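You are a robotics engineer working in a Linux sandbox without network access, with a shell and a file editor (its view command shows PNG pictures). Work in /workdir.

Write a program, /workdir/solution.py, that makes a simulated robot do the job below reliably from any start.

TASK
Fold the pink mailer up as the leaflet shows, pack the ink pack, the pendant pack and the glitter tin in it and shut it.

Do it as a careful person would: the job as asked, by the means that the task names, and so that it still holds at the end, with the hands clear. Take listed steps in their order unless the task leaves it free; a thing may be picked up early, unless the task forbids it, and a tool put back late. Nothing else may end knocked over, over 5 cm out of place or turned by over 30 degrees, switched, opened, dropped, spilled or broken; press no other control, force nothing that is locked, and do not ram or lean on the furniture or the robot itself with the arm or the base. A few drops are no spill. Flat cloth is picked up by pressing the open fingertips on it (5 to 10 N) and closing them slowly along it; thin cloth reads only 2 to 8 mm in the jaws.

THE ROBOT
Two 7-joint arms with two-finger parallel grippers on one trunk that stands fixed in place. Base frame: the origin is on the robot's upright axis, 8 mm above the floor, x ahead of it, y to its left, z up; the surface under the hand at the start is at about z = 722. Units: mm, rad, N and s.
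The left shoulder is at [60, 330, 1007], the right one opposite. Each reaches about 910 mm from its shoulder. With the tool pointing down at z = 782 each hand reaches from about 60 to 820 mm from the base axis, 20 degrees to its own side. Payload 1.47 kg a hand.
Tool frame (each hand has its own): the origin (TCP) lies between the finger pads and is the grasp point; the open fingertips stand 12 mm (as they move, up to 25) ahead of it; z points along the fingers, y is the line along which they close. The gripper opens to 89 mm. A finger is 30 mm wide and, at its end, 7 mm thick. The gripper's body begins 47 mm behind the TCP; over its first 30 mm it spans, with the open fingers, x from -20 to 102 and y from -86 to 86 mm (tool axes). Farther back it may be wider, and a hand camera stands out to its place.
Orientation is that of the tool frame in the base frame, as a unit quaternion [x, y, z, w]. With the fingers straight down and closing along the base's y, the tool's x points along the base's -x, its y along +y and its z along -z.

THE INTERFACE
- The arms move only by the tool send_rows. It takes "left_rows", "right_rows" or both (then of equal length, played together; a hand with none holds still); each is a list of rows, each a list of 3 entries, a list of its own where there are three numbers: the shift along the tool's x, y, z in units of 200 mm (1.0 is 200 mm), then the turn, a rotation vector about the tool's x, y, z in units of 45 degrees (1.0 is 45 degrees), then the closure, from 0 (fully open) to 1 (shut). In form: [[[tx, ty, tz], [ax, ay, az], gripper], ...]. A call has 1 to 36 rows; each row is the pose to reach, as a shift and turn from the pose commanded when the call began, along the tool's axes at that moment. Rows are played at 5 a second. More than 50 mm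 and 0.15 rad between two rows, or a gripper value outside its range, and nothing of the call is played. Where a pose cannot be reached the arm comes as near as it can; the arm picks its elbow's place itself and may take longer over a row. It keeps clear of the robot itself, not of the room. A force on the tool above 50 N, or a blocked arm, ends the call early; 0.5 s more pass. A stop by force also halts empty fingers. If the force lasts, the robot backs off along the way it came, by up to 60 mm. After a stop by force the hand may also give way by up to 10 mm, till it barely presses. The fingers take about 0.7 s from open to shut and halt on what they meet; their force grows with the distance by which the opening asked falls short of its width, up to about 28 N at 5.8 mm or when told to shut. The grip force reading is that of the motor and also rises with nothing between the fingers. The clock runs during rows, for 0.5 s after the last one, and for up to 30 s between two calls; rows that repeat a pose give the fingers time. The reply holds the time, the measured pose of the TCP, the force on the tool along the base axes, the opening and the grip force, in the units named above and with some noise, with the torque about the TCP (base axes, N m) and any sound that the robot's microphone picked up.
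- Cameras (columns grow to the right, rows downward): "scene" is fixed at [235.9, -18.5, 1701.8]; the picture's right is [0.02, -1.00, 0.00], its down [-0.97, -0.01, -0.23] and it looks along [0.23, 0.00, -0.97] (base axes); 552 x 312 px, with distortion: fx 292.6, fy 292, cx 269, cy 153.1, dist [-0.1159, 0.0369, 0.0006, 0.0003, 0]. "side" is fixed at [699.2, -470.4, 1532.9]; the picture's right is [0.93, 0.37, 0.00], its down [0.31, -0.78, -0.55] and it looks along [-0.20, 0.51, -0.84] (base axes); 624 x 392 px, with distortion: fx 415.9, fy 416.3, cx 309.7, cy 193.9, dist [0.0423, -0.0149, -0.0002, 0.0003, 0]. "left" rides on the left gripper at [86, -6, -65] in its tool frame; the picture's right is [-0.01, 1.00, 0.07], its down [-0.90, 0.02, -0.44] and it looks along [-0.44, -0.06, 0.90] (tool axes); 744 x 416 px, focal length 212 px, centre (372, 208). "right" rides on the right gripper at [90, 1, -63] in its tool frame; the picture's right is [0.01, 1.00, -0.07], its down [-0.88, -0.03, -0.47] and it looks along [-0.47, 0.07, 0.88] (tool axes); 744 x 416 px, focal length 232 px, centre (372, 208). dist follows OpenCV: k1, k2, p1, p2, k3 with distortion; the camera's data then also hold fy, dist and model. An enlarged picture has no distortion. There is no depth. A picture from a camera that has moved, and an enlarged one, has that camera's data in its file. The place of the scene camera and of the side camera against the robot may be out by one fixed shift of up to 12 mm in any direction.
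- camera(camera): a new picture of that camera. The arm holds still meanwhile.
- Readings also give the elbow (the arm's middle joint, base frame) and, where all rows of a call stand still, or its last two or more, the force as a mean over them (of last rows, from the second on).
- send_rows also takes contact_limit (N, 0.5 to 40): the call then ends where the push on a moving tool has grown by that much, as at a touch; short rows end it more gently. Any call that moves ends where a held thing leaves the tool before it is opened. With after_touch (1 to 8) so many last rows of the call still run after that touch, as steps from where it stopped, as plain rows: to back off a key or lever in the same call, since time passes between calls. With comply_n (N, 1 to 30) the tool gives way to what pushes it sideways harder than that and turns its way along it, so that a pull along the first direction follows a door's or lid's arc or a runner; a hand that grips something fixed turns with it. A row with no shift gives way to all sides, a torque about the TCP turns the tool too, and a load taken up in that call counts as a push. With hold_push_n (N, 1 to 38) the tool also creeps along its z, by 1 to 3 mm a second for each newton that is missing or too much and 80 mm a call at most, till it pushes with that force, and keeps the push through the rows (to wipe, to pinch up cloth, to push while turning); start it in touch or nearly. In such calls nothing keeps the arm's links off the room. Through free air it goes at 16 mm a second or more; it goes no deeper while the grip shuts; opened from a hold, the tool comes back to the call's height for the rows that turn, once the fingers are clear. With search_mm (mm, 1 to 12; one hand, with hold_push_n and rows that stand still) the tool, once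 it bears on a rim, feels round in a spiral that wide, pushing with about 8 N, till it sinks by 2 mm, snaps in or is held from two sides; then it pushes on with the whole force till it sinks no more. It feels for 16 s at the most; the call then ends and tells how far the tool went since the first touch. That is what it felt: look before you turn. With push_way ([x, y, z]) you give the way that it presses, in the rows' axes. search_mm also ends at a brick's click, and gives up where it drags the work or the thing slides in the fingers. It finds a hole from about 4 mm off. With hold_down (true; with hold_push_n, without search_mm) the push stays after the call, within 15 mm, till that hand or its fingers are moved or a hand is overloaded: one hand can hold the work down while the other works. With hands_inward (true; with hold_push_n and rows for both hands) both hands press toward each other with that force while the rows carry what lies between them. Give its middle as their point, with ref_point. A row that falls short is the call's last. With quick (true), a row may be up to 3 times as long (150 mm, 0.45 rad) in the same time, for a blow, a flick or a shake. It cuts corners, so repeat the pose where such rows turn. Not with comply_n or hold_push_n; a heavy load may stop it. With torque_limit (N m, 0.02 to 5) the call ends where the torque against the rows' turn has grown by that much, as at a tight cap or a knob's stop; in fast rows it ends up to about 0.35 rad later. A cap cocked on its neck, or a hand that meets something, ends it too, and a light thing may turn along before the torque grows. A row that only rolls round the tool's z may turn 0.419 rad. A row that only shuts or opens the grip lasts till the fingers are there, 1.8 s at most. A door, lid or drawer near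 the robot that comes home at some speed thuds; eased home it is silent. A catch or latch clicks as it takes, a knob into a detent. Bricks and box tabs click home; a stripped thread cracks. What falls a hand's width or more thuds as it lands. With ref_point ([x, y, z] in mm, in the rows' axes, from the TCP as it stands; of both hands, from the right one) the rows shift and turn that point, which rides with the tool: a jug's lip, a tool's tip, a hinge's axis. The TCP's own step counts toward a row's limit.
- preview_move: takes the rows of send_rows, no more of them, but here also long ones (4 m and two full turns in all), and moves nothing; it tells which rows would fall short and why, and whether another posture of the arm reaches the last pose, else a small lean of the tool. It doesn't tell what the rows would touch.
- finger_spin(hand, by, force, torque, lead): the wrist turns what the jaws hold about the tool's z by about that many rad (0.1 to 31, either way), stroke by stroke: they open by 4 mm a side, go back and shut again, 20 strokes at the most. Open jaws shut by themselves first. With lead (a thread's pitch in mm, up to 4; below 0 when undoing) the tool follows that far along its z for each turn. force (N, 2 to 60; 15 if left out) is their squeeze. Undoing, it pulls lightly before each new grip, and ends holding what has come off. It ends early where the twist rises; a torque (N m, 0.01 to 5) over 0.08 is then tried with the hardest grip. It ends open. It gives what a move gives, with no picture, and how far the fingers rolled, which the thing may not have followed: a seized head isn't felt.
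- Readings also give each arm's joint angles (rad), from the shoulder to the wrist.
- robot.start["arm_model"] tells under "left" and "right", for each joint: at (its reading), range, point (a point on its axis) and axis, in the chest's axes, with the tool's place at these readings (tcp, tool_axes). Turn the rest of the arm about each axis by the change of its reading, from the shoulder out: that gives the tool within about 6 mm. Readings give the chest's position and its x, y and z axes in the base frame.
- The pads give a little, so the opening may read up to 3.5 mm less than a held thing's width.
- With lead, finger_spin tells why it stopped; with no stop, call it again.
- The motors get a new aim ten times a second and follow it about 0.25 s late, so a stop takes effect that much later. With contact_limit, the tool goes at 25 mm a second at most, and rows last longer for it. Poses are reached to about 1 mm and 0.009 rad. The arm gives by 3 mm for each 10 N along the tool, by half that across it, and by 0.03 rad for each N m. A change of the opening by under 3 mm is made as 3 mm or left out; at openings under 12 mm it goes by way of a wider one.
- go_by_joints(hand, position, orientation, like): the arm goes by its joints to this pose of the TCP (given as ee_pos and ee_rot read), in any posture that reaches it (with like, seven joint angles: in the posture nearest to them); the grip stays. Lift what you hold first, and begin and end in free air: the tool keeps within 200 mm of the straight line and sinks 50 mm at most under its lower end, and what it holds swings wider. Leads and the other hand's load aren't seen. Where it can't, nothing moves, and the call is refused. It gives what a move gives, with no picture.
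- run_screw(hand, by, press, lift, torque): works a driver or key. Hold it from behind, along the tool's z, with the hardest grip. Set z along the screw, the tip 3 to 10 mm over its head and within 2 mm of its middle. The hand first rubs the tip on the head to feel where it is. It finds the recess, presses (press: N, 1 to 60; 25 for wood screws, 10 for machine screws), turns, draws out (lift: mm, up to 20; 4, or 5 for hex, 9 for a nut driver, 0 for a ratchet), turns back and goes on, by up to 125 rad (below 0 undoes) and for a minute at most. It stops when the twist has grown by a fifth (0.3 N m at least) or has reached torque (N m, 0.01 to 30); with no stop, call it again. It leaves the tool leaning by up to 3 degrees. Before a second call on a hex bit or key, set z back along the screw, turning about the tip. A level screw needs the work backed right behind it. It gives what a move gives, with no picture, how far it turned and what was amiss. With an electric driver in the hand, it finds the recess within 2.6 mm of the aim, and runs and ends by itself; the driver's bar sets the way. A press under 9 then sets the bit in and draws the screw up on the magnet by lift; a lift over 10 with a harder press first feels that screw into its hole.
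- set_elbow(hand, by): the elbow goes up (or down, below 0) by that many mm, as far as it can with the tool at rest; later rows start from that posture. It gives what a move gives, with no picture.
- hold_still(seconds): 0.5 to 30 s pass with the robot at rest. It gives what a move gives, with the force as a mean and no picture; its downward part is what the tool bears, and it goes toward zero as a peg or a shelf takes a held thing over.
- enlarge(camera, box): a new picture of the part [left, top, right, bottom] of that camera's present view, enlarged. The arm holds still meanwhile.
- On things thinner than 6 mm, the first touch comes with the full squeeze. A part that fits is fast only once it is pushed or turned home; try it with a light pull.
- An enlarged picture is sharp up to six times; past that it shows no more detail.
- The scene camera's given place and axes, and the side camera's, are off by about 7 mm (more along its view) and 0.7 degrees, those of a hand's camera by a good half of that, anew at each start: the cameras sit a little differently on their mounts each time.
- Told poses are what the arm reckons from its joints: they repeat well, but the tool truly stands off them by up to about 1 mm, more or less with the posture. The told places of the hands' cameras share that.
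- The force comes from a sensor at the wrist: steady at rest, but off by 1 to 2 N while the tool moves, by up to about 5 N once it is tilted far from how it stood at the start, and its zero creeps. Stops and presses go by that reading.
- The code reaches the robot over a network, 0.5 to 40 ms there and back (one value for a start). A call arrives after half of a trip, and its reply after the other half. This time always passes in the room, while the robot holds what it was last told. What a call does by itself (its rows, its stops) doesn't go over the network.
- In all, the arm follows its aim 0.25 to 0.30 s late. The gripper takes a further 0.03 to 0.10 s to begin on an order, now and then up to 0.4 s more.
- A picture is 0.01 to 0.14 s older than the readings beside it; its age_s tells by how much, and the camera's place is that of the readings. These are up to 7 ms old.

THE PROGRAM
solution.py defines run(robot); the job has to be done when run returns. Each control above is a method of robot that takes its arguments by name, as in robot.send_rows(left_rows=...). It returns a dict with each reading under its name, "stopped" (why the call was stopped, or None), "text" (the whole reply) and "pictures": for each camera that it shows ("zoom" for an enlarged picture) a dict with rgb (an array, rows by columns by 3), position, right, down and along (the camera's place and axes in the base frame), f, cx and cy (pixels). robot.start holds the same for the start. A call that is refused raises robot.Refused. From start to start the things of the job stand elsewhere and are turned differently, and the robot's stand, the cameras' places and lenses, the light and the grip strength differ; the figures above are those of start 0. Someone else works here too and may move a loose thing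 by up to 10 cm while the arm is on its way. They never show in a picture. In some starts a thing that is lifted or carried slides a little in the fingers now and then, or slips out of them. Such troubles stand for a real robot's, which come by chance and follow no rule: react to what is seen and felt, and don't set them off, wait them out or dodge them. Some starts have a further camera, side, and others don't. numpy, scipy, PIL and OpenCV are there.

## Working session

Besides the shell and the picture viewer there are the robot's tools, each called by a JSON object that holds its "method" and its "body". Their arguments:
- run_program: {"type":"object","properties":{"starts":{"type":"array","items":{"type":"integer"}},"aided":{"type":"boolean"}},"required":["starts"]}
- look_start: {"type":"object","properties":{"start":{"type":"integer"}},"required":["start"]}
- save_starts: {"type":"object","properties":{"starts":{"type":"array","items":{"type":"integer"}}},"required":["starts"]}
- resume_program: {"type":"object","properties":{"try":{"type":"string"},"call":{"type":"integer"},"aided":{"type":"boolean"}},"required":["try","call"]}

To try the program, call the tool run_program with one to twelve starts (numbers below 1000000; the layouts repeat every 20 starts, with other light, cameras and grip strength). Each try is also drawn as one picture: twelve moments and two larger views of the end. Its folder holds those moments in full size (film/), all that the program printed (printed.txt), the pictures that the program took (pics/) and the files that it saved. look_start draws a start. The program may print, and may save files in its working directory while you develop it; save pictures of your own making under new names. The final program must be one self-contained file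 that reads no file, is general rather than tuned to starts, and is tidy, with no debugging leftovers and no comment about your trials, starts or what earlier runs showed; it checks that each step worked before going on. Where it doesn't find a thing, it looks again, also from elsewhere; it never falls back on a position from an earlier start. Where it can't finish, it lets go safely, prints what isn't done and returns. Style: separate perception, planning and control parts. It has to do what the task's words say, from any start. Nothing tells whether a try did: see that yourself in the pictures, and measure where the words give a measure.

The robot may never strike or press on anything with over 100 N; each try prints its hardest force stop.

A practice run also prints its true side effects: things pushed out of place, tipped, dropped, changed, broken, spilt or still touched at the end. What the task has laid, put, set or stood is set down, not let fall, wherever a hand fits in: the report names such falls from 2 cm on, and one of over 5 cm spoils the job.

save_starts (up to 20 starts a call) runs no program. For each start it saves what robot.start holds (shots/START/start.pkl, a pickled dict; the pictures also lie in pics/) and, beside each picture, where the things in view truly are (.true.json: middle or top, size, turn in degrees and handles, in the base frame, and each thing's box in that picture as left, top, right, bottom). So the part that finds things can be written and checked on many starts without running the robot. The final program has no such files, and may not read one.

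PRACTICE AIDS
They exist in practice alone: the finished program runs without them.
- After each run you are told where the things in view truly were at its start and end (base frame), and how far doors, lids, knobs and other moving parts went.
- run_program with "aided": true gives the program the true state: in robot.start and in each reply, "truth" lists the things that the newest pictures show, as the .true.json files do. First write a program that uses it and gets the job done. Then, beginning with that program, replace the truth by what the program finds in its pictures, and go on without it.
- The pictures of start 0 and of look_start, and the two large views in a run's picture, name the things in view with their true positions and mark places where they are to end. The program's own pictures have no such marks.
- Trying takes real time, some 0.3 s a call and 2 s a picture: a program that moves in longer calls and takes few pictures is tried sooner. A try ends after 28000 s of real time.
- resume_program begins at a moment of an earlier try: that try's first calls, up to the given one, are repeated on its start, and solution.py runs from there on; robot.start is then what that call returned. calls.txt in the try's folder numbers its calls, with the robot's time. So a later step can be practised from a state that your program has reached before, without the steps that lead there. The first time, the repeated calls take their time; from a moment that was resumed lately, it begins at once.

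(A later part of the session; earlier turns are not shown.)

{"method": "run_program", "body": {"starts": [335,69,73,1013,1018,1012,1016,1019], "aided": true}}

```text
start 335: the program ran to its end; ended at 589 s after 431 calls; force stops 0; side effects: none; picture: runs/070_start335/film.png
truly, at the start (base frame, mm): pink mailer middle [459.0, -84.0, 725.0], turned -69.0 degrees; ink pack middle [740.0, -228.0, 732.0], turned 148.0 degrees; pink mailer inside top [463.0, -83.0, 726.0], turned -69.0 degrees; pendant pack middle [733.0, 229.0, 732.0], turned 35.0 degrees; glitter tin middle [501.0, 207.0, 731.0], turned 138.0 degrees; pink mailer right inner wall middle [540.0, -291.0, 725.0], turned to 0.0 degrees (shut 90.0, open 0.0); pink mailer right wall top middle [526.0, -256.0, 725.0], turned to 0.0 degrees (shut 90.0, open 0.0); pink mailer right outer wall middle [513.0, -222.0, 725.0], turned to 0.0 degrees (shut 90.0, open 0.0); pink mailer right back ear middle [608.0, -179.0, 725.0], turned to 0.0 degrees (shut 90.0, open 0.0); pink mailer right front ear middle [414.0, -255.0, 725.0], turned to -0.0 degrees (shut 90.0, open 0.0); pink mailer right lid wing middle [702.0, -126.0, 725.0], turned to 0.0 degrees (shut 90.0, open 0.0); pink mailer left inner wall middle [378.0, 122.0, 725.0], turned to 0.0 degrees (shut 90.0, open 0.0); pink mailer left wall top middle [392.0, 88.0, 725.0], turned to 0.0 degrees (shut 90.0, open 0.0); pink mailer back wall middle [557.0, -46.0, 725.0], turned to -0.0 degrees (shut 90.0, open 0.0); pink mailer left back ear middle [504.0, 86.0, 725.0], turned to 0.0 degrees (shut 90.0, open 0.0); pink mailer left outer wall middle [405.0, 53.0, 725.0], turned to 0.0 degrees (shut 90.0, open 0.0)
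truly, at the end (base frame, mm): pink mailer middle [461.0, -71.0, 725.0], turned -85.0 degrees; ink pack middle [459.0, -106.0, 735.0], turned -175.0 degrees; pink mailer inside top [465.0, -71.0, 726.0], turned -85.0 degrees; pendant pack middle [487.0, -33.0, 735.0], turned 5.0 degrees; glitter tin middle [429.0, -36.0, 734.0], turned 128.0 degrees; pink mailer right wall top middle [470.0, -181.0, 793.0], turned to 91.6 degrees (shut 90.0, open 0.0); pink mailer left wall top middle [452.0, 39.0, 793.0], turned to 87.6 degrees (shut 90.0, open 0.0); pink mailer right outer wall middle [471.0, -184.0, 759.0], turned to 89.6 degrees (shut 90.0, open 0.0); pink mailer right front ear middle [431.0, -184.0, 758.0], turned to 89.6 degrees (shut 90.0, open 0.0); pink mailer left outer wall middle [452.0, 42.0, 759.0], turned to 89.6 degrees (shut 90.0, open 0.0); pink mailer left front ear middle [413.0, 35.0, 758.0], turned to 89.6 degrees (shut 90.0, open 0.0); pink mailer right inner wall middle [470.0, -177.0, 759.0], turned to 87.8 degrees (shut 90.0, open 0.0); pink mailer right lid wing middle [469.0, -170.0, 765.0], turned to 97.4 degrees (shut 90.0, open 0.0); pink mailer left inner wall middle [453.0, 35.0, 760.0], turned to 91.8 degrees (shut 90.0, open 0.0); pink mailer left lid wing middle [453.0, 27.0, 765.0], turned to 97.2 degrees (shut 90.0, open 0.0); pink mailer right back ear middle [509.0, -178.0, 757.0], turned to 89.6 degrees (shut 90.0, open 0.0)
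truly, parts that move: pink mailer right inner wall turns from 90 (shut) to 0 (open) degrees: 0 at the start, 0 to 106.9 on the way, 87.8 at the end; pink mailer right wall top turns from 90 (shut) to 0 (open) degrees: 0 at the start, -0.2 to 99.6 on the way, 91.6 at the end; pink mailer right outer wall turns from 90 (shut) to 0 (open) degrees: 0 at the start, -0.1 to 90.4 on the way, 89.6 at the end; pink mailer right back ear turns from 90 (shut) to 0 (open) degrees: 0 at the start, -10.7 to 167.1 on the way, 89.6 at the end; pink mailer right front ear turns from 90 (shut) to 0 (open) degrees: -0 at the start, -9.1 to 170.9 on the way, 89.6 at the end; pink mailer right lid wing turns from 90 (shut) to 0 (open) degrees: 0 at the start, -10 to 167.5 on the way, 97.4 at the end; pink mailer left inner wall turns from 90 (shut) to 0 (open) degrees: 0 at the start, 0 to 108.2 on the way, 91.8 at the end; pink mailer left wall top turns from 90 (shut) to 0 (open) degrees: 0 at the start, 0 to 99.4 on the way, 87.6 at the end
The mailer is folded, packed and shut.

start 69: the program ran to its end; ended at 563 s after 419 calls; force stops 0; side effects: none; picture: runs/070_start69/film.png
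truly, at the start (base frame, mm): pink mailer middle [450.0, 20.0, 732.0], turned -99.0 degrees; ink pack middle [539.0, -237.0, 739.0], turned -137.0 degrees; pink mailer inside top [454.0, 19.0, 734.0], turned -99.0 degrees; pendant pack middle [704.0, 254.0, 740.0], turned -129.0 degrees; glitter tin middle [634.0, 284.0, 739.0], turned 88.0 degrees; pink mailer right back ear middle [531.0, -137.0, 732.0], turned to 0.0 degrees (shut 90.0, open 0.0); pink mailer right outer wall middle [427.0, -126.0, 732.0], turned to 0.0 degrees (shut 90.0, open 0.0); pink mailer right wall top middle [421.0, -163.0, 732.0], turned to 0.0 degrees (shut 90.0, open 0.0); pink mailer back wall middle [555.0, 3.0, 732.0], turned to -0.0 degrees (shut 90.0, open 0.0); pink mailer right inner wall middle [416.0, -199.0, 732.0], turned to 0.0 degrees (shut 90.0, open 0.0); pink mailer right lid wing middle [639.0, -140.0, 732.0], turned to 0.0 degrees (shut 90.0, open 0.0); pink mailer left front ear middle [370.0, 177.0, 732.0], turned to -0.0 degrees (shut 90.0, open 0.0); pink mailer right front ear middle [325.0, -105.0, 732.0], turned to -0.0 degrees (shut 90.0, open 0.0); pink mailer left inner wall middle [485.0, 239.0, 732.0], turned to 0.0 degrees (shut 90.0, open 0.0); pink mailer lid middle [657.0, -13.0, 732.0], turned to -0.0 degrees (shut 90.0, open 0.0); pink mailer left wall top middle [479.0, 202.0, 732.0], turned to 0.0 degrees (shut 90.0, open 0.0)
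truly, at the end (base frame, mm): pink mailer middle [467.0, 11.0, 732.0], turned -94.0 degrees; ink pack middle [458.0, -27.0, 742.0], turned 176.0 degrees; pink mailer inside top [471.0, 10.0, 734.0], turned -94.0 degrees; pendant pack middle [497.0, 42.0, 743.0], turned -94.0 degrees; glitter tin middle [440.0, 48.0, 742.0], turned 99.0 degrees; pink mailer left wall top middle [475.0, 121.0, 800.0], turned to 91.5 degrees (shut 90.0, open 0.0); pink mailer right wall top middle [459.0, -99.0, 800.0], turned to 89.3 degrees (shut 90.0, open 0.0); pink mailer left outer wall middle [475.0, 124.0, 767.0], turned to 89.6 degrees (shut 90.0, open 0.0); pink mailer left front ear middle [435.0, 123.0, 766.0], turned to 89.6 degrees (shut 90.0, open 0.0); pink mailer left inner wall middle [474.0, 117.0, 767.0], turned to 87.9 degrees (shut 90.0, open 0.0); pink mailer right outer wall middle [459.0, -103.0, 767.0], turned to 89.6 degrees (shut 90.0, open 0.0); pink mailer left lid wing middle [473.0, 109.0, 772.0], turned to 96.8 degrees (shut 90.0, open 0.0); pink mailer right front ear middle [420.0, -96.0, 766.0], turned to 89.6 degrees (shut 90.0, open 0.0); pink mailer right inner wall middle [459.0, -95.0, 767.0], turned to 90.1 degrees (shut 90.0, open 0.0); pink mailer right lid wing middle [459.0, -88.0, 773.0], turned to 97.8 degrees (shut 90.0, open 0.0); pink mailer left back ear middle [513.0, 118.0, 765.0], turned to 89.6 degrees (shut 90.0, open 0.0)
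truly, parts that move: pink mailer right back ear turns from 90 (shut) to 0 (open) degrees: 0 at the start, -10.1 to 163.9 on the way, 89.6 at the end; pink mailer right outer wall turns from 90 (shut) to 0 (open) degrees: 0 at the start, 0 to 90.4 on the way, 89.6 at the end; pink mailer right wall top turns from 90 (shut) to 0 (open) degrees: 0 at the start, 0 to 98.8 on the way, 89.3 at the end; pink mailer back wall turns from 90 (shut) to 0 (open) degrees: -0 at the start, -0 to 142.7 on the way, 91.1 at the end; pink mailer right inner wall turns from 90 (shut) to 0 (open) degrees: 0 at the start, 0 to 108.5 on the way, 90.1 at the end; pink mailer right lid wing turns from 90 (shut) to 0 (open) degrees: 0 at the start, 0 to 165 on the way, 97.8 at the end; pink mailer left front ear turns from 90 (shut) to 0 (open) degrees: -0 at the start, -11.8 to 171.3 on the way, 89.6 at the end; pink mailer right front ear turns from 90 (shut) to 0 (open) degrees: -0 at the start, -11.8 to 172 on the way, 89.6 at the end
The mailer is folded, packed and shut.

start 73: the program ran to its end; ended at 576 s after 438 calls; force stops 0; side effects: none; picture: runs/070_start73/film.png
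truly, at the start (base frame, mm): pink mailer middle [475.0, -31.0, 737.0], turned -79.0 degrees; ink pack middle [670.0, -209.0, 744.0], turned -164.0 degrees; pink mailer inside top [479.0, -30.0, 738.0], turned -79.0 degrees; pendant pack middle [688.0, 220.0, 744.0], turned -32.0 degrees; glitter tin middle [581.0, 197.0, 743.0], turned -97.0 degrees; pink mailer left inner wall middle [435.0, 187.0, 737.0], turned to 0.0 degrees (shut 90.0, open 0.0); pink mailer left wall top middle [441.0, 151.0, 737.0], turned to 0.0 degrees (shut 90.0, open 0.0); pink mailer right front ear middle [399.0, -190.0, 737.0], turned to -0.0 degrees (shut 90.0, open 0.0); pink mailer left outer wall middle [448.0, 114.0, 737.0], turned to 0.0 degrees (shut 90.0, open 0.0); pink mailer right outer wall middle [502.0, -176.0, 737.0], turned to 0.0 degrees (shut 90.0, open 0.0); pink mailer right wall top middle [509.0, -213.0, 737.0], turned to 0.0 degrees (shut 90.0, open 0.0); pink mailer left front ear middle [347.0, 90.0, 737.0], turned to -0.0 degrees (shut 90.0, open 0.0); pink mailer right inner wall middle [516.0, -249.0, 737.0], turned to 0.0 degrees (shut 90.0, open 0.0); pink mailer left back ear middle [552.0, 128.0, 737.0], turned to 0.0 degrees (shut 90.0, open 0.0); pink mailer front wall middle [372.0, -51.0, 737.0], turned to 0.0 degrees (shut 90.0, open 0.0); pink mailer right back ear middle [604.0, -152.0, 737.0], turned to 0.0 degrees (shut 90.0, open 0.0)
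truly, at the end (base frame, mm): pink mailer middle [458.0, -40.0, 737.0], turned -87.0 degrees; ink pack middle [455.0, -76.0, 747.0], turned -178.0 degrees; pink mailer inside top [462.0, -40.0, 738.0], turned -87.0 degrees; pendant pack middle [484.0, -6.0, 747.0], turned 3.0 degrees; glitter tin middle [426.0, -6.0, 746.0], turned -64.0 degrees; pink mailer right wall top middle [464.0, -150.0, 805.0], turned to 92.4 degrees (shut 90.0, open 0.0); pink mailer left wall top middle [451.0, 70.0, 805.0], turned to 89.0 degrees (shut 90.0, open 0.0); pink mailer right outer wall middle [464.0, -153.0, 771.0], turned to 89.6 degrees (shut 90.0, open 0.0); pink mailer right front ear middle [424.0, -152.0, 770.0], turned to 89.6 degrees (shut 90.0, open 0.0); pink mailer right inner wall middle [464.0, -146.0, 771.0], turned to 87.0 degrees (shut 90.0, open 0.0); pink mailer right lid wing middle [462.0, -139.0, 777.0], turned to 96.3 degrees (shut 90.0, open 0.0); pink mailer left front ear middle [412.0, 68.0, 770.0], turned to 89.6 degrees (shut 90.0, open 0.0); pink mailer left outer wall middle [451.0, 74.0, 771.0], turned to 89.6 degrees (shut 90.0, open 0.0); pink mailer right back ear middle [502.0, -148.0, 769.0], turned to 89.6 degrees (shut 90.0, open 0.0); pink mailer left inner wall middle [452.0, 66.0, 771.0], turned to 90.4 degrees (shut 90.0, open 0.0); pink mailer left lid wing middle [451.0, 58.0, 777.0], turned to 99.9 degrees (shut 90.0, open 0.0)
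truly, parts that move: pink mailer left inner wall turns from 90 (shut) to 0 (open) degrees: 0 at the start, 0 to 109.2 on the way, 90.4 at the end; pink mailer left wall top turns from 90 (shut) to 0 (open) degrees: 0 at the start, 0 to 99.1 on the way, 89 at the end; pink mailer right front ear turns from 90 (shut) to 0 (open) degrees: -0 at the start, -9.6 to 170 on the way, 89.6 at the end; pink mailer left outer wall turns from 90 (shut) to 0 (open) degrees: 0 at the start, 0 to 90.4 on the way, 89.6 at the end; pink mailer right outer wall turns from 90 (shut) to 0 (open) degrees: 0 at the start, -0.1 to 90.4 on the way, 89.6 at the end; pink mailer right wall top turns from 90 (shut) to 0 (open) degrees: 0 at the start, -0.2 to 99.6 on the way, 92.4 at the end; pink mailer left front ear turns from 90 (shut) to 0 (open) degrees: -0 at the start, -9.6 to 172 on the way, 89.6 at the end; pink mailer right inner wall turns from 90 (shut) to 0 (open) degrees: 0 at the start, 0 to 109.2 on the way, 87 at the end
The mailer is folded, packed and shut.

start 1013: the program ran to its end; ended at 588 s after 432 calls; force stops 0; side effects: none; picture: runs/070_start1013/film.png
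truly, at the start (base frame, mm): pink mailer middle [475.0, -31.0, 737.0], turned -79.0 degrees; ink pack middle [670.0, -209.0, 744.0], turned -164.0 degrees; pink mailer inside top [479.0, -30.0, 738.0], turned -79.0 degrees; pendant pack middle [688.0, 220.0, 744.0], turned -32.0 degrees; glitter tin middle [581.0, 197.0, 743.0], turned -97.0 degrees; pink mailer right front ear middle [399.0, -190.0, 737.0], turned to -0.0 degrees (shut 90.0, open 0.0); pink mailer right outer wall middle [502.0, -176.0, 737.0], turned to 0.0 degrees (shut 90.0, open 0.0); pink mailer right wall top middle [509.0, -213.0, 737.0], turned to 0.0 degrees (shut 90.0, open 0.0); pink mailer front wall middle [372.0, -51.0, 737.0], turned to 0.0 degrees (shut 90.0, open 0.0); pink mailer right inner wall middle [516.0, -249.0, 737.0], turned to 0.0 degrees (shut 90.0, open 0.0); pink mailer left inner wall middle [435.0, 187.0, 737.0], turned to 0.0 degrees (shut 90.0, open 0.0); pink mailer left wall top middle [441.0, 151.0, 737.0], turned to 0.0 degrees (shut 90.0, open 0.0); pink mailer left outer wall middle [448.0, 114.0, 737.0], turned to 0.0 degrees (shut 90.0, open 0.0); pink mailer right back ear middle [604.0, -152.0, 737.0], turned to 0.0 degrees (shut 90.0, open 0.0); pink mailer back wall middle [579.0, -12.0, 737.0], turned to -0.0 degrees (shut 90.0, open 0.0); pink mailer left front ear middle [347.0, 90.0, 737.0], turned to -0.0 degrees (shut 90.0, open 0.0)
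truly, at the end (base frame, mm): pink mailer middle [475.0, -27.0, 737.0], turned -85.0 degrees; ink pack middle [473.0, -64.0, 747.0], turned -175.0 degrees; pink mailer inside top [479.0, -27.0, 738.0], turned -85.0 degrees; pendant pack middle [501.0, 11.0, 747.0], turned 5.0 degrees; glitter tin middle [442.0, 8.0, 746.0], turned -91.0 degrees; pink mailer right wall top middle [484.0, -137.0, 805.0], turned to 90.8 degrees (shut 90.0, open 0.0); pink mailer left wall top middle [465.0, 83.0, 805.0], turned to 88.9 degrees (shut 90.0, open 0.0); pink mailer right outer wall middle [484.0, -140.0, 771.0], turned to 89.6 degrees (shut 90.0, open 0.0); pink mailer right front ear middle [444.0, -140.0, 770.0], turned to 89.6 degrees (shut 90.0, open 0.0); pink mailer right inner wall middle [483.0, -133.0, 771.0], turned to 88.6 degrees (shut 90.0, open 0.0); pink mailer left outer wall middle [465.0, 86.0, 771.0], turned to 89.6 degrees (shut 90.0, open 0.0); pink mailer right lid wing middle [482.0, -125.0, 777.0], turned to 97.3 degrees (shut 90.0, open 0.0); pink mailer left front ear middle [426.0, 80.0, 770.0], turned to 89.6 degrees (shut 90.0, open 0.0); pink mailer left inner wall middle [466.0, 79.0, 772.0], turned to 90.5 degrees (shut 90.0, open 0.0); pink mailer left lid wing middle [466.0, 71.0, 777.0], turned to 97.2 degrees (shut 90.0, open 0.0); pink mailer right back ear middle [522.0, -133.0, 769.0], turned to 89.6 degrees (shut 90.0, open 0.0)
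truly, parts that move: pink mailer right front ear turns from 90 (shut) to 0 (open) degrees: -0 at the start, -11.7 to 168.4 on the way, 89.6 at the end; pink mailer right outer wall turns from 90 (shut) to 0 (open) degrees: 0 at the start, 0 to 90.4 on the way, 89.6 at the end; pink mailer right wall top turns from 90 (shut) to 0 (open) degrees: 0 at the start, -0.2 to 99.4 on the way, 90.8 at the end; pink mailer front wall turns from 90 (shut) to 0 (open) degrees: 0 at the start, 0 to 141.4 on the way, 89.2 at the end; pink mailer right inner wall turns from 90 (shut) to 0 (open) degrees: 0 at the start, 0 to 109.4 on the way, 88.6 at the end; pink mailer left inner wall turns from 90 (shut) to 0 (open) degrees: 0 at the start, 0 to 109.3 on the way, 90.5 at the end; pink mailer left wall top turns from 90 (shut) to 0 (open) degrees: 0 at the start, 0 to 98.5 on the way, 88.9 at the end; pink mailer left outer wall turns from 90 (shut) to 0 (open) degrees: 0 at the start, 0 to 90.4 on the way, 89.6 at the end
The mailer is folded, packed and shut.

start 1018: the program ran to its end; ended at 586 s after 427 calls; force stops 0; side effects: none; picture: runs/070_start1018/film.png
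truly, at the start (base frame, mm): pink mailer middle [420.0, 79.0, 729.0], turned -124.0 degrees; ink pack middle [449.0, -224.0, 736.0], turned 21.0 degrees; pink mailer inside top [424.0, 77.0, 730.0], turned -124.0 degrees; pendant pack middle [739.0, 175.0, 735.0], turned -66.0 degrees; glitter tin middle [655.0, 209.0, 736.0], turned 89.0 degrees; pink mailer left front ear middle [415.0, 255.0, 729.0], turned to -0.0 degrees (shut 90.0, open 0.0); pink mailer left wall top middle [525.0, 231.0, 729.0], turned to 0.0 degrees (shut 90.0, open 0.0); pink mailer left outer wall middle [504.0, 200.0, 729.0], turned to 0.0 degrees (shut 90.0, open 0.0); pink mailer left inner wall middle [546.0, 261.0, 729.0], turned to 0.0 degrees (shut 90.0, open 0.0); pink mailer right back ear middle [426.0, -98.0, 729.0], turned to 0.0 degrees (shut 90.0, open 0.0); pink mailer right lid wing middle [522.0, -146.0, 729.0], turned to 0.0 degrees (shut 90.0, open 0.0); pink mailer right outer wall middle [337.0, -43.0, 729.0], turned to 0.0 degrees (shut 90.0, open 0.0); pink mailer back wall middle [507.0, 19.0, 729.0], turned to -0.0 degrees (shut 90.0, open 0.0); pink mailer right wall top middle [316.0, -74.0, 729.0], turned to 0.0 degrees (shut 90.0, open 0.0); pink mailer left back ear middle [587.0, 137.0, 729.0], turned to 0.0 degrees (shut 90.0, open 0.0); pink mailer front wall middle [333.0, 138.0, 729.0], turned to 0.0 degrees (shut 90.0, open 0.0)
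truly, at the end (base frame, mm): pink mailer middle [449.0, 63.0, 729.0], turned -93.0 degrees; ink pack middle [440.0, 25.0, 739.0], turned -3.0 degrees; pink mailer inside top [453.0, 62.0, 730.0], turned -93.0 degrees; pendant pack middle [479.0, 93.0, 738.0], turned -3.0 degrees; glitter tin middle [420.0, 99.0, 739.0], turned 130.0 degrees; pink mailer left wall top middle [455.0, 173.0, 797.0], turned to 93.0 degrees (shut 90.0, open 0.0); pink mailer right wall top middle [442.0, -48.0, 797.0], turned to 88.8 degrees (shut 90.0, open 0.0); pink mailer left outer wall middle [455.0, 176.0, 763.0], turned to 89.6 degrees (shut 90.0, open 0.0); pink mailer left front ear middle [416.0, 175.0, 762.0], turned to 89.6 degrees (shut 90.0, open 0.0); pink mailer left inner wall middle [455.0, 169.0, 763.0], turned to 86.4 degrees (shut 90.0, open 0.0); pink mailer left lid wing middle [454.0, 160.0, 769.0], turned to 99.3 degrees (shut 90.0, open 0.0); pink mailer right front ear middle [403.0, -45.0, 762.0], turned to 89.6 degrees (shut 90.0, open 0.0); pink mailer right outer wall middle [442.0, -51.0, 763.0], turned to 89.6 degrees (shut 90.0, open 0.0); pink mailer left back ear middle [493.0, 170.0, 761.0], turned to 89.6 degrees (shut 90.0, open 0.0); pink mailer right inner wall middle [443.0, -44.0, 764.0], turned to 90.6 degrees (shut 90.0, open 0.0); pink mailer right lid wing middle [442.0, -35.0, 769.0], turned to 98.9 degrees (shut 90.0, open 0.0)
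truly, parts that move: pink mailer left front ear turns from 90 (shut) to 0 (open) degrees: -0 at the start, -6.6 to 170.7 on the way, 89.6 at the end; pink mailer left wall top turns from 90 (shut) to 0 (open) degrees: 0 at the start, -0.4 to 99.5 on the way, 93 at the end; pink mailer left outer wall turns from 90 (shut) to 0 (open) degrees: 0 at the start, -0.1 to 90.4 on the way, 89.6 at the end; pink mailer left inner wall turns from 90 (shut) to 0 (open) degrees: 0 at the start, 0 to 109.1 on the way, 86.4 at the end; pink mailer right back ear turns from 90 (shut) to 0 (open) degrees: 0 at the start, -10.5 to 165.3 on the way, 89.6 at the end; pink mailer right lid wing turns from 90 (shut) to 0 (open) degrees: 0 at the start, 0 to 168.8 on the way, 98.9 at the end; pink mailer right outer wall turns from 90 (shut) to 0 (open) degrees: 0 at the start, 0 to 90.4 on the way, 89.6 at the end; pink mailer back wall turns from 90 (shut) to 0 (open) degrees: -0 at the start, -0 to 143 on the way, 91.1 at the end
The mailer is folded, packed and shut.

start 1012: the program ran to its end; ended at 434 s after 327 calls; force stops 3, the hardest at 80 N; side effects: none; picture: runs/070_start1012/film.png
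truly, at the start (base frame, mm): pink mailer middle [407.0, 116.0, 737.0], turned -109.0 degrees; ink pack middle [611.0, -226.0, 744.0], turned 167.0 degrees; pink mailer inside top [411.0, 114.0, 738.0], turned -109.0 degrees; pendant pack middle [766.0, 129.0, 744.0], turned -89.0 degrees; glitter tin middle [607.0, 272.0, 743.0], turned -94.0 degrees; pink mailer left inner wall middle [481.0, 325.0, 737.0], turned to 0.0 degrees (shut 90.0, open 0.0); pink mailer left wall top middle [469.0, 290.0, 737.0], turned to 0.0 degrees (shut 90.0, open 0.0); pink mailer right back ear middle [458.0, -53.0, 737.0], turned to 0.0 degrees (shut 90.0, open 0.0); pink mailer left outer wall middle [456.0, 255.0, 737.0], turned to 0.0 degrees (shut 90.0, open 0.0); pink mailer right wall top middle [346.0, -59.0, 737.0], turned to 0.0 degrees (shut 90.0, open 0.0); pink mailer right inner wall middle [334.0, -94.0, 737.0], turned to 0.0 degrees (shut 90.0, open 0.0); pink mailer right lid wing middle [564.0, -75.0, 737.0], turned to 0.0 degrees (shut 90.0, open 0.0); pink mailer right outer wall middle [358.0, -24.0, 737.0], turned to 0.0 degrees (shut 90.0, open 0.0); pink mailer left back ear middle [553.0, 215.0, 737.0], turned to 0.0 degrees (shut 90.0, open 0.0); pink mailer left front ear middle [356.0, 285.0, 737.0], turned to -0.0 degrees (shut 90.0, open 0.0); pink mailer back wall middle [507.0, 80.0, 737.0], turned to -0.0 degrees (shut 90.0, open 0.0)
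truly, at the end (base frame, mm): pink mailer middle [410.0, 114.0, 737.0], turned -104.0 degrees; ink pack middle [396.0, 80.0, 747.0], turned 165.0 degrees; pink mailer inside top [414.0, 113.0, 738.0], turned -104.0 degrees; pendant pack middle [408.0, 149.0, 747.0], turned -105.0 degrees; glitter tin middle [607.0, 272.0, 743.0], turned -94.0 degrees; pink mailer left wall top middle [437.0, 220.0, 805.0], turned to 91.5 degrees (shut 90.0, open 0.0); pink mailer lid middle [481.0, 95.0, 875.0], turned to -0.4 degrees (shut 90.0, open 0.0); pink mailer front wall middle [340.0, 131.0, 770.0], turned to 89.3 degrees (shut 90.0, open 0.0); pink mailer left front ear middle [399.0, 230.0, 770.0], turned to 89.6 degrees (shut 90.0, open 0.0); pink mailer left inner wall middle [436.0, 217.0, 771.0], turned to 87.9 degrees (shut 90.0, open 0.0); pink mailer left outer wall middle [438.0, 224.0, 771.0], turned to 89.6 degrees (shut 90.0, open 0.0); pink mailer tuck flap middle [483.0, 95.0, 975.0], turned to -0.0 degrees (shut 90.0, open 0.0); pink mailer left lid wing middle [513.0, 219.0, 876.0], turned to 0.1 degrees (shut 90.0, open 0.0); pink mailer left back ear middle [475.0, 211.0, 770.0], turned to 89.6 degrees (shut 90.0, open 0.0); pink mailer back wall middle [480.0, 96.0, 771.0], turned to 89.2 degrees (shut 90.0, open 0.0); pink mailer right wall top middle [383.0, 7.0, 805.0], turned to 87.4 degrees (shut 90.0, open 0.0)
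truly, parts that move: pink mailer left inner wall turns from 90 (shut) to 0 (open) degrees: 0 at the start, 0 to 109.5 on the way, 87.9 at the end; pink mailer left wall top turns from 90 (shut) to 0 (open) degrees: 0 at the start, -0.2 to 99.5 on the way, 91.5 at the end; pink mailer right back ear turns from 90 (shut) to 0 (open) degrees: 0 at the start, -10.5 to 163.1 on the way, 89.6 at the end; pink mailer left outer wall turns from 90 (shut) to 0 (open) degrees: 0 at the start, 0 to 90.4 on the way, 89.6 at the end; pink mailer right wall top turns from 90 (shut) to 0 (open) degrees: 0 at the start, 0 to 99.2 on the way, 87.4 at the end; pink mailer right inner wall turns from 90 (shut) to 0 (open) degrees: 0 at the start, 0 to 109.2 on the way, 92 at the end; pink mailer right lid wing turns from 90 (shut) to 0 (open) degrees: 0 at the start, 0 to 1.5 on the way, 1.2 at the end; pink mailer right outer wall turns from 90 (shut) to 0 (open) degrees: 0 at the start, 0 to 90.4 on the way, 89.6 at the end
Stopped while packing the things: stopped in row 7 (left hand): the force on the tool passed its limit at 65 N (the readings are from after the stop); the commanded pose is now the measured one.
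Not done: packing the things, bending the flap and the wings, shutting the lid

start 1016: the program ran to its end; ended at 580 s after 427 calls; force stops 0; side effects: none; picture: runs/070_start1016/film.png
truly, at the start (base frame, mm): pink mailer middle [356.0, -7.0, 725.0], turned -91.0 degrees; ink pack middle [666.0, -235.0, 732.0], turned -160.0 degrees; pink mailer inside top [360.0, -7.0, 726.0], turned -91.0 degrees; pendant pack middle [704.0, 206.0, 732.0], turned 21.0 degrees; glitter tin middle [727.0, 114.0, 731.0], turned 80.0 degrees; pink mailer right back ear middle [457.0, -152.0, 725.0], turned to 0.0 degrees (shut 90.0, open 0.0); pink mailer right outer wall middle [353.0, -155.0, 725.0], turned to 0.0 degrees (shut 90.0, open 0.0); pink mailer right wall top middle [352.0, -192.0, 725.0], turned to 0.0 degrees (shut 90.0, open 0.0); pink mailer right inner wall middle [351.0, -229.0, 725.0], turned to 0.0 degrees (shut 90.0, open 0.0); pink mailer right lid wing middle [564.0, -139.0, 725.0], turned to 0.0 degrees (shut 90.0, open 0.0); pink mailer back wall middle [461.0, -9.0, 725.0], turned to -0.0 degrees (shut 90.0, open 0.0); pink mailer left inner wall middle [360.0, 214.0, 725.0], turned to 0.0 degrees (shut 90.0, open 0.0); pink mailer left wall top middle [359.0, 178.0, 725.0], turned to 0.0 degrees (shut 90.0, open 0.0); pink mailer left back ear middle [463.0, 133.0, 725.0], turned to 0.0 degrees (shut 90.0, open 0.0); pink mailer left outer wall middle [359.0, 140.0, 725.0], turned to 0.0 degrees (shut 90.0, open 0.0); pink mailer lid middle [565.0, -11.0, 725.0], turned to -0.0 degrees (shut 90.0, open 0.0)
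truly, at the end (base frame, mm): pink mailer middle [408.0, -11.0, 725.0], turned -93.0 degrees; ink pack middle [400.0, -49.0, 735.0], turned 178.0 degrees; pink mailer inside top [412.0, -11.0, 726.0], turned -93.0 degrees; pendant pack middle [437.0, 20.0, 735.0], turned -3.0 degrees; glitter tin middle [379.0, 27.0, 734.0], turned -177.0 degrees; pink mailer left wall top middle [414.0, 99.0, 793.0], turned to 92.8 degrees (shut 90.0, open 0.0); pink mailer right wall top middle [402.0, -121.0, 793.0], turned to 90.0 degrees (shut 90.0, open 0.0); pink mailer left outer wall middle [414.0, 102.0, 759.0], turned to 89.6 degrees (shut 90.0, open 0.0); pink mailer left inner wall middle [414.0, 95.0, 759.0], turned to 86.6 degrees (shut 90.0, open 0.0); pink mailer left front ear middle [374.0, 101.0, 758.0], turned to 89.6 degrees (shut 90.0, open 0.0); pink mailer left lid wing middle [412.0, 87.0, 765.0], turned to 98.8 degrees (shut 90.0, open 0.0); pink mailer left back ear middle [452.0, 97.0, 757.0], turned to 89.6 degrees (shut 90.0, open 0.0); pink mailer right front ear middle [362.0, -119.0, 758.0], turned to 89.6 degrees (shut 90.0, open 0.0); pink mailer right outer wall middle [402.0, -125.0, 759.0], turned to 89.6 degrees (shut 90.0, open 0.0); pink mailer right inner wall middle [402.0, -117.0, 759.0], turned to 89.4 degrees (shut 90.0, open 0.0); pink mailer right lid wing middle [402.0, -110.0, 765.0], turned to 97.6 degrees (shut 90.0, open 0.0)
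truly, parts that move: pink mailer right back ear turns from 90 (shut) to 0 (open) degrees: 0 at the start, -11.6 to 161.4 on the way, 89.6 at the end; pink mailer right outer wall turns from 90 (shut) to 0 (open) degrees: 0 at the start, 0 to 90.4 on the way, 89.6 at the end; pink mailer right wall top turns from 90 (shut) to 0 (open) degrees: 0 at the start, 0 to 99 on the way, 90 at the end; pink mailer right inner wall turns from 90 (shut) to 0 (open) degrees: 0 at the start, 0 to 109.1 on the way, 89.4 at the end; pink mailer right lid wing turns from 90 (shut) to 0 (open) degrees: 0 at the start, 0 to 165.5 on the way, 97.6 at the end; pink mailer back wall turns from 90 (shut) to 0 (open) degrees: -0 at the start, -0 to 143.5 on the way, 91.1 at the end; pink mailer left inner wall turns from 90 (shut) to 0 (open) degrees: 0 at the start, 0 to 109.4 on the way, 86.6 at the end; pink mailer left wall top turns from 90 (shut) to 0 (open) degrees: 0 at the start, -0.2 to 99.1 on the way, 92.8 at the end
The mailer is folded, packed and shut.

start 1019: the program ran to its end; ended at 553 s after 418 calls; force stops 0; side effects: none; picture: runs/070_start1019/film.png
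truly, at the start (base frame, mm): pink mailer middle [446.0, -35.0, 736.0], turned -88.0 degrees; ink pack middle [499.0, -387.0, 743.0], turned 1.0 degrees; pink mailer inside top [450.0, -34.0, 738.0], turned -88.0 degrees; pendant pack middle [751.0, 112.0, 743.0], turned 158.0 degrees; glitter tin middle [629.0, 166.0, 743.0], turned -111.0 degrees; pink mailer left outer wall middle [442.0, 113.0, 736.0], turned to 0.0 degrees (shut 90.0, open 0.0); pink mailer left wall top middle [441.0, 150.0, 736.0], turned to 0.0 degrees (shut 90.0, open 0.0); pink mailer left inner wall middle [439.0, 187.0, 736.0], turned to 0.0 degrees (shut 90.0, open 0.0); pink mailer left back ear middle [546.0, 111.0, 736.0], turned to 0.0 degrees (shut 90.0, open 0.0); pink mailer left front ear middle [338.0, 105.0, 736.0], turned to -0.0 degrees (shut 90.0, open 0.0); pink mailer back wall middle [552.0, -31.0, 736.0], turned to -0.0 degrees (shut 90.0, open 0.0); pink mailer front wall middle [341.0, -38.0, 736.0], turned to 0.0 degrees (shut 90.0, open 0.0); pink mailer right wall top middle [451.0, -219.0, 736.0], turned to 0.0 degrees (shut 90.0, open 0.0); pink mailer right outer wall middle [450.0, -182.0, 736.0], turned to 0.0 degrees (shut 90.0, open 0.0); pink mailer right inner wall middle [452.0, -256.0, 736.0], turned to 0.0 degrees (shut 90.0, open 0.0); pink mailer right front ear middle [346.0, -180.0, 736.0], turned to -0.0 degrees (shut 90.0, open 0.0)
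truly, at the end (base frame, mm): pink mailer middle [463.0, -30.0, 736.0], turned -86.0 degrees; ink pack middle [460.0, -65.0, 746.0], turned 4.0 degrees; pink mailer inside top [467.0, -30.0, 738.0], turned -86.0 degrees; pendant pack middle [491.0, 9.0, 746.0], turned -176.0 degrees; glitter tin middle [432.0, 6.0, 746.0], turned -62.0 degrees; pink mailer right wall top middle [470.0, -140.0, 804.0], turned to 92.2 degrees (shut 90.0, open 0.0); pink mailer left wall top middle [456.0, 80.0, 805.0], turned to 88.8 degrees (shut 90.0, open 0.0); pink mailer right outer wall middle [471.0, -143.0, 771.0], turned to 89.6 degrees (shut 90.0, open 0.0); pink mailer right front ear middle [431.0, -142.0, 770.0], turned to 89.6 degrees (shut 90.0, open 0.0); pink mailer right inner wall middle [470.0, -136.0, 771.0], turned to 87.2 degrees (shut 90.0, open 0.0); pink mailer left outer wall middle [456.0, 83.0, 771.0], turned to 89.6 degrees (shut 90.0, open 0.0); pink mailer left front ear middle [417.0, 77.0, 770.0], turned to 89.6 degrees (shut 90.0, open 0.0); pink mailer right lid wing middle [469.0, -129.0, 776.0], turned to 96.7 degrees (shut 90.0, open 0.0); pink mailer left inner wall middle [456.0, 76.0, 771.0], turned to 90.6 degrees (shut 90.0, open 0.0); pink mailer left lid wing middle [456.0, 67.0, 777.0], turned to 100.0 degrees (shut 90.0, open 0.0); pink mailer right back ear middle [509.0, -137.0, 769.0], turned to 89.6 degrees (shut 90.0, open 0.0)
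truly, parts that move: pink mailer left outer wall turns from 90 (shut) to 0 (open) degrees: 0 at the start, 0 to 90.4 on the way, 89.6 at the end; pink mailer left wall top turns from 90 (shut) to 0 (open) degrees: 0 at the start, 0 to 99.3 on the way, 88.8 at the end; pink mailer left inner wall turns from 90 (shut) to 0 (open) degrees: 0 at the start, 0 to 109.7 on the way, 90.6 at the end; pink mailer left back ear turns from 90 (shut) to 0 (open) degrees: 0 at the start, -10 to 164 on the way, 89.6 at the end; pink mailer left front ear turns from 90 (shut) to 0 (open) degrees: -0 at the start, -11 to 170.5 on the way, 89.6 at the end; pink mailer back wall turns from 90 (shut) to 0 (open) degrees: -0 at the start, -0 to 142.6 on the way, 91.1 at the end; pink mailer front wall turns from 90 (shut) to 0 (open) degrees: 0 at the start, 0 to 141.1 on the way, 89.2 at the end; pink mailer right wall top turns from 90 (shut) to 0 (open) degrees: 0 at the start, -0.2 to 99.6 on the way, 92.2 at the end
The mailer is folded, packed and shut.
```

```bash
cd /workdir; grep -h "LOOK square_wing\|LOOK bend_flap.*TF" runs/070_*/log.txt; sed -n '/== 6/,$p' runs/070_start1012/log.txt | cut -c1-220
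```

```text
#378 LOOK bend_flap c0.76 480,-29,734 0.4 err 0.7,0.6 0.4 TF=65
#393 LOOK square_wing c0.86 479,-28,734 0.4 err -0.0,2.4 0.4 RLW=98/98
#371 LOOK bend_flap c0.68 422,-15,722 -0.3 err 0.7,-1.9 -0.3 TF=66
#386 LOOK square_wing c0.80 419,-15,722 -0.4 err -1.5,-2.4 -0.4 LLW=98/99
#371 LOOK bend_flap c0.78 453,63,726 -0.0 err 0.2,-0.4 -0.0 TF=63
#386 LOOK square_wing c0.85 453,61,726 0.2 err -0.3,-1.5 0.2 LLW=100/100
#363 LOOK bend_flap c0.74 470,-28,734 0.2 err 0.2,1.0 0.2 TF=64
#378 LOOK square_wing c0.84 470,-28,734 0.2 err -0.0,1.4 0.2 RLW=96/97
#377 LOOK bend_flap c0.76 467,-73,722 0.2 err 0.3,0.6 0.2 TF=65
#392 LOOK square_wing c0.86 467,-73,723 0.3 err 0.2,1.2 0.3 RLW=97/98
#365 LOOK bend_flap c0.74 473,12,730 -0.1 err 0.3,-1.5 -0.1 TF=63
#380 LOOK square_wing c0.84 473,11,730 0.1 err 0.1,-2.4 0.1 LLW=97/97
#383 LOOK bend_flap c0.74 460,-44,734 0.4 err 0.7,0.2 0.4 TF=65
#398 LOOK square_wing c0.78 459,-41,734 0.2 err 0.3,3.1 0.2 RLW=97/96
== 6 locking the first side wall call 188 t=248.0 first=right
  #189 leave_front_wall l -74,45,36 F -0,1,0 gap 44.0  
  #190 leave_front_wall l -88,70,108 F -0,1,0 gap 44.0  
#193 LOOK leave_front_wall c0.85 407,117,735 -13.9 err -1.1,-0.5 0.1 FW=68/68 BW=59
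  #194 lock_first_side l 1,112,71 F -0,0,0  
  #195 lock_first_side l 1,112,60 e 0.7,0.2,3.2 F -1,-0,5 gap 66.5  
  #196 lock_first_side l 1,112,55 e 1.2,0.2,-2.2 F -0,0,5 gap 67.2  
#199 LOOK lock_first_side c0.84 407,117,735 -14.1 err -0.7,-0.6 -0.1 FW=89/88 BW=80/79
  #200 start_roll r 10,233,43 F 1,0,-0 oF -4,-0,11  
  #201 start_roll r -20,117,115 F 1,0,0 oF -4,0,11  
  #202 start_roll r -15,91,82 F 1,1,2 gap 68.0 oF -4,1,11  
  #203 lock_first_side l -3,112,48 e -1.2,0.1,-12.5 F -0,0,6 gap 68.0  
  #204 finish_roll r -21,94,29 F 1,-1,2 gap 42.5 oF -1,0,6  
  #205 finish_roll r -22,104,22 e -0.1,-3.3,3.5 F 1,-3,8 gap 21.5 oF -0,0,6  
  #206 pinch_side_wall r -22,111,23 F 1,1,0 gap 9.5 oF -0,0,6  
  #207 seat_inner_wall r -22,111,24 F 1,-0,0 gap 13.2 oF -0,1,6  
  #208 seat_inner_wall r -3,109,26 F 1,0,-0 gap 13.2 oF -1,0,6  
  #209 seat_inner_wall r -3,110,26 F 0,2,-0 gap 10.8 oF -1,1,6  heard: click, click
  #210 seat_inner_wall r -4,109,15 e -0.6,-0.8,10.0 F -1,5,22 gap 11.2 oF -0,1,5  
  #211 seat_inner_wall r -3,110,26 F 1,0,0 gap 34.5 oF -1,0,6  
#214 LOOK finish_roll c0.58 408,115,735 -14.6 err -1.3,-1.1 -0.6
  #215 grip_side_wall r -16,110,34 F 1,-1,0 gap 9.5 oF -0,0,6  
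  #216 lock_first_side l -6,113,65 e -1.3,0.0,-5.8 F -0,0,0 gap 65.2 stopped in row 3 (left hand): LEFT 
  #217 lock_first_side l -4,114,71 F -0,0,0 gap 65.2  
  #218 lock_first_side l -6,112,79 F 0,0,0 gap 65.2  
  #219 lock_first_side l -9,240,190 F -0,0,0  
== 7 locking the second side wall call 219 t=300.6 first=right
#222 LOOK lock_second_side c0.75 408,117,735 -14.4 err -1.3,0.3 -0.4 FW=89/89 BW=92/87 L=-7/-0
  #223 start_roll l 10,241,28 F -0,1,0  
  #224 start_roll l -20,117,115 F -0,2,0  
  #225 start_roll l -14,91,82 F -0,2,2 gap 68.5  
  #226 finish_roll l -22,94,28 F 0,-1,2 gap 41.2  
  #227 finish_roll l -20,100,22 e 1.9,-7.5,3.8 F -5,4,14 gap 26.5 TOUCH 
  #228 pinch_side_wall l -20,103,22 e 2.4,-5.9,-1.9 F -1,-6,14 gap 24.8  
  #229 pinch_side_wall l -24,98,23 e -2.0,1.2,-0.1 F 0,-0,1 gap 36.0  
  #230 pinch_side_wall l -20,103,24 e 2.2,-6.6,-0.5 F -9,-1,24 gap 22.5 oF 3,-0,0  
  #231 pinch_side_wall l -22,97,23 F -0,1,-0 gap 36.5  
  #232 pinch_side_wall l -20,103,24 e 2.2,-6.1,-0.6 F -6,-1,20 gap 20.5  
  #233 pinch_side_wall l -22,97,23 F -0,1,0 gap 36.8  
  #234 pinch_side_wall l -21,106,23 e 1.5,-3.7,-0.7 F 0,0,6 gap 18.0  
  #235 pinch_side_wall l -22,96,24 F -0,1,0 gap 36.0  
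  #236 pinch_side_wall l -22,110,24 F -0,0,0 gap 9.2  
  #237 seat_inner_wall l -22,109,24 F -0,1,0 gap 13.2  
  #238 seat_inner_wall l -3,111,25 F -0,-0,0 gap 13.2  heard: click, click
  #239 seat_inner_wall l -3,110,26 F -1,-1,-0 gap 10.8  
  #240 seat_inner_wall l -3,110,15 e -0.1,-0.4,9.8 F -8,-0,26 gap 10.5  
  #241 seat_inner_wall l -3,110,26 F -1,0,-0 gap 35.2  
#244 LOOK finish_roll c0.65 408,117,735 -14.5 err -1.2,1.9 0.5
  #245 lock_second_side r -16,109,34 F 1,-0,0 gap 34.5  
  #245 lock_second_side l -16,110,34 F 0,1,0 gap 35.2  
  #246 lock_second_side r -10,241,190 F 1,-1,0 gap 34.5  
  #246 lock_second_side l -11,240,190 F -0,1,0 gap 35.2  
#249 LOOK lock_second_side c0.70 408,116,735 -14.7 err -0.8,-0.5 0.3 LOW=89/90 ROW=90/90
== 8 packing the things call 249 t=341.5 first=right
  #250 find_things r 234,368,335 F 1,-1,0 gap 34.5  
  #252 find_things r -10,241,311 F 1,-1,0 gap 34.5  
  #253 find_things r -12,240,191 e -1.8,-0.0,0.7 F 1,-0,-0  
  #253 find_things l -10,240,190 F -0,0,0  
#256 LOOK find_things c0.64 408,116,734 -14.5 err -0.6,0.0 0.5
  SPOT 257 scene3 ink pack 0.06 err 0.5,0.1 4
  SPOT 257 scene3 pendant pack 0.04 err -1.5,2.1 -1
  SPOT 257 scene3 glitter tin 0.99 err -1.5,0.1 4
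  #260 find_things r 110,290,200 F 1,-0,-0  
  #260 find_things l 111,291,201 F -0,0,0  
  SPOT 257 scene6 ink pack 0.87 err 0.5,0.1 4
  SPOT 257 scene6 pendant pack 0.97 err -1.5,-0.9 -1
  SPOT 257 scene6 glitter tin 0.99 err -1.5,0.1 4
  #264 find_things r -10,240,190 F 1,-0,0  
  #264 find_things l -9,238,190 e 1.1,-1.6,-0.2 F -0,1,0  
  #265 pick_up r 270,281,59 F 0,-0,-0  
  SPOT 266 right1 ink pack 0.96 err -1.5,0.1 1
  #267 pick_up r 267,281,27 F 1,-0,0 gap 70.0  
  SPOT 268 right1 ink pack 0.96 err -1.5,0.1 1
  #269 pick_up r 268,280,5 F 1,-0,-0 gap 70.0  
  #270 pick_up r 268,280,5 F 0,-0,2 gap 45.5  
  #271 pick_up r 268,281,33 F 1,-0,-0 gap 45.5  
  #272 pick_up r 170,246,33 F 1,-0,-0 gap 45.2  
  #273 bring_alongside r -20,215,33 F 1,-0,-0 gap 45.2  
#276 LOOK bring_alongside c0.64 408,116,734 -14.5 err -0.6,-0.0 0.5
  SPOT 277 right1 ink pack 0.67 err -0.1,-0.3 -1
  #278 set_in r -19,36,37 F 1,-0,-0 gap 45.2  
  #279 set_in r -18,36,9 e 0.2,0.4,6.8 F 1,0,1 gap 45.2 TOUCH 
  #280 set_in r -19,36,9 F 1,-0,0 gap 51.2  
  #281 set_in r -18,36,33 F 1,-1,-0 gap 51.2  
  #282 set_in r -28,36,105 F 1,0,-0 gap 51.2  
  #283 pack r -10,240,189 F 1,-0,0  
  #284 find_things r -10,240,190 F 1,-0,0  
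  #284 find_things l -10,241,190 F 0,1,0  
#287 LOOK find_things c0.65 409,116,734 -14.5 err -1.4,-0.1 0.5
  SPOT 288 scene3 ink pack 0.94 err -2.2,-1.8 -3
  SPOT 288 scene3 pendant pack 0.04 err -1.2,2.2 -1
  SPOT 288 scene3 glitter tin 0.99 err -1.2,0.2 4
  #291 find_things r -10,241,190 F 1,-0,0  
  #291 find_things l -11,240,190 F 0,0,0  
#294 LOOK find_things c0.66 409,116,734 -14.5 err -1.4,0.0 0.5
  SPOT 295 scene3 ink pack 0.94 err -2.2,-1.7 -3
  SPOT 295 scene3 pendant pack 0.04 err -1.2,2.3 -1
  SPOT 295 scene3 glitter tin 0.98 err -1.2,0.3 4
  #298 find_things r 110,290,200 F 1,0,-0  
  #298 find_things l 110,291,200 F 0,0,0  
  SPOT 295 scene6 ink pack 0.94 err -2.2,-1.7 -3
  SPOT 295 scene6 pendant pack 0.96 err -1.2,-0.7 -1
  SPOT 295 scene6 glitter tin 0.98 err -1.2,0.3 4
  #302 find_things r -10,240,191 F 1,-0,0  
  #302 find_things l -11,240,190 F 0,0,0  
  #303 pick_up l 331,97,60 F 0,1,0  
  SPOT 304 left1 pendant pack 0.98 err -1.2,0.3 -1
  #305 pick_up l 329,98,27 F 0,0,0 gap 74.8  
  SPOT 306 left1 pendant pack 0.98 err -1.2,0.3 -1
  #307 pick_up l 330,99,5 F 0,1,0 gap 74.8  
  #308 pick_up l 330,99,6 F 0,1,1 gap 49.5  
  #309 pick_up l 330,99,33 F -0,0,-0 gap 49.5  
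  #310 pick_up l 170,244,34 F -0,1,-0 gap 49.5  
  #311 bring_alongside l -20,216,33 F -0,1,-0 gap 49.5  
#314 LOOK bring_alongside c0.69 409,116,734 -14.5 err -1.0,0.1 0.5
  SPOT 315 left1 pendant pack 0.41 err 0.2,1.5 -1
  #316 set_in l -18,33,37 F 0,1,0 gap 49.5  
  #317 set_in l -18,34,23 e 0.1,0.6,21.1 F -0,1,-0 gap 39.5 stopped in row 8 (left hand): LEFT 
  #318 set_in l -18,33,23 e 0.3,0.2,20.9 F -1,1,2 gap 39.5 TOUCH 
  #319 set_in l -18,33,23 F -0,1,0 gap 45.5  
  #320 set_in l -36,30,21 e 13.8,-3.3,12.7 F -2,1,5 gap 24.0 stopped in row 6 (left hand): the force on the tool passed its limit at 50 N (the readings are from after the stop); the stops so far: 1, the hardest at 50 N
  #321 set_in l -36,30,20 e 13.6,-3.0,11.7 F 2,1,42 gap 26.0  stops so far: 1, the hardest at 50 N
  #322 push_back l -35,31,21 e -25.2,-2.1,7.6 F -1,4,8 gap 24.5 stopped in row 2 (left hand): the force on the tool passed its limit at 80 N (the readings are from after the stop); the stops so far: 2, the hardest at 80 
  #323 push_back l -31,28,21 e -20.9,-5.2,7.7 F -3,2,8 gap 24.0 stopped in row 7 (left hand): the force on the tool passed its limit at 65 N (the readings are from after the stop); the stops so far: 3, the hardest at 80 
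 not slide to the back")
                        ~~~~~~~~~~~~~~^^^^^^^^^
  File "solution.py", line 1567, in push_back
    hand.go(on_floor(-10, v, 24), step=6)
    ~~~~~~~^^^^^^^^^^^^^^^^^^^^^^^^^^^^^^
  File "solution.py", line 923, in go
    return self.rig.move({self: poses}, **options)
           ~~~~~~~~~~~~~^^^^^^^^^^^^^^^^^^^^^^^^^^
  File "solution.py", line 1063, in move
    raise Trouble(stop or short[0])
<run_path>.Trouble: stopped in row 7 (left hand): the force on the tool passed its limit at 65 N (the readings are from after the stop); the commanded pose is now the measured one

  #324  l -31,28,21 F 0,0,0 gap 35.5  stops so far: 3, the hardest at 80 N
  #325  l -41,29,129 e 0.2,1.7,-1.2 F -0,0,-0 gap 35.5  stops so far: 3, the hardest at 80 N
  #326  r -11,240,191 F 1,-0,0  stops so far: 3, the hardest at 80 N
  #327  r -39,240,297 F 1,-0,0  stops so far: 3, the hardest at 80 N
```

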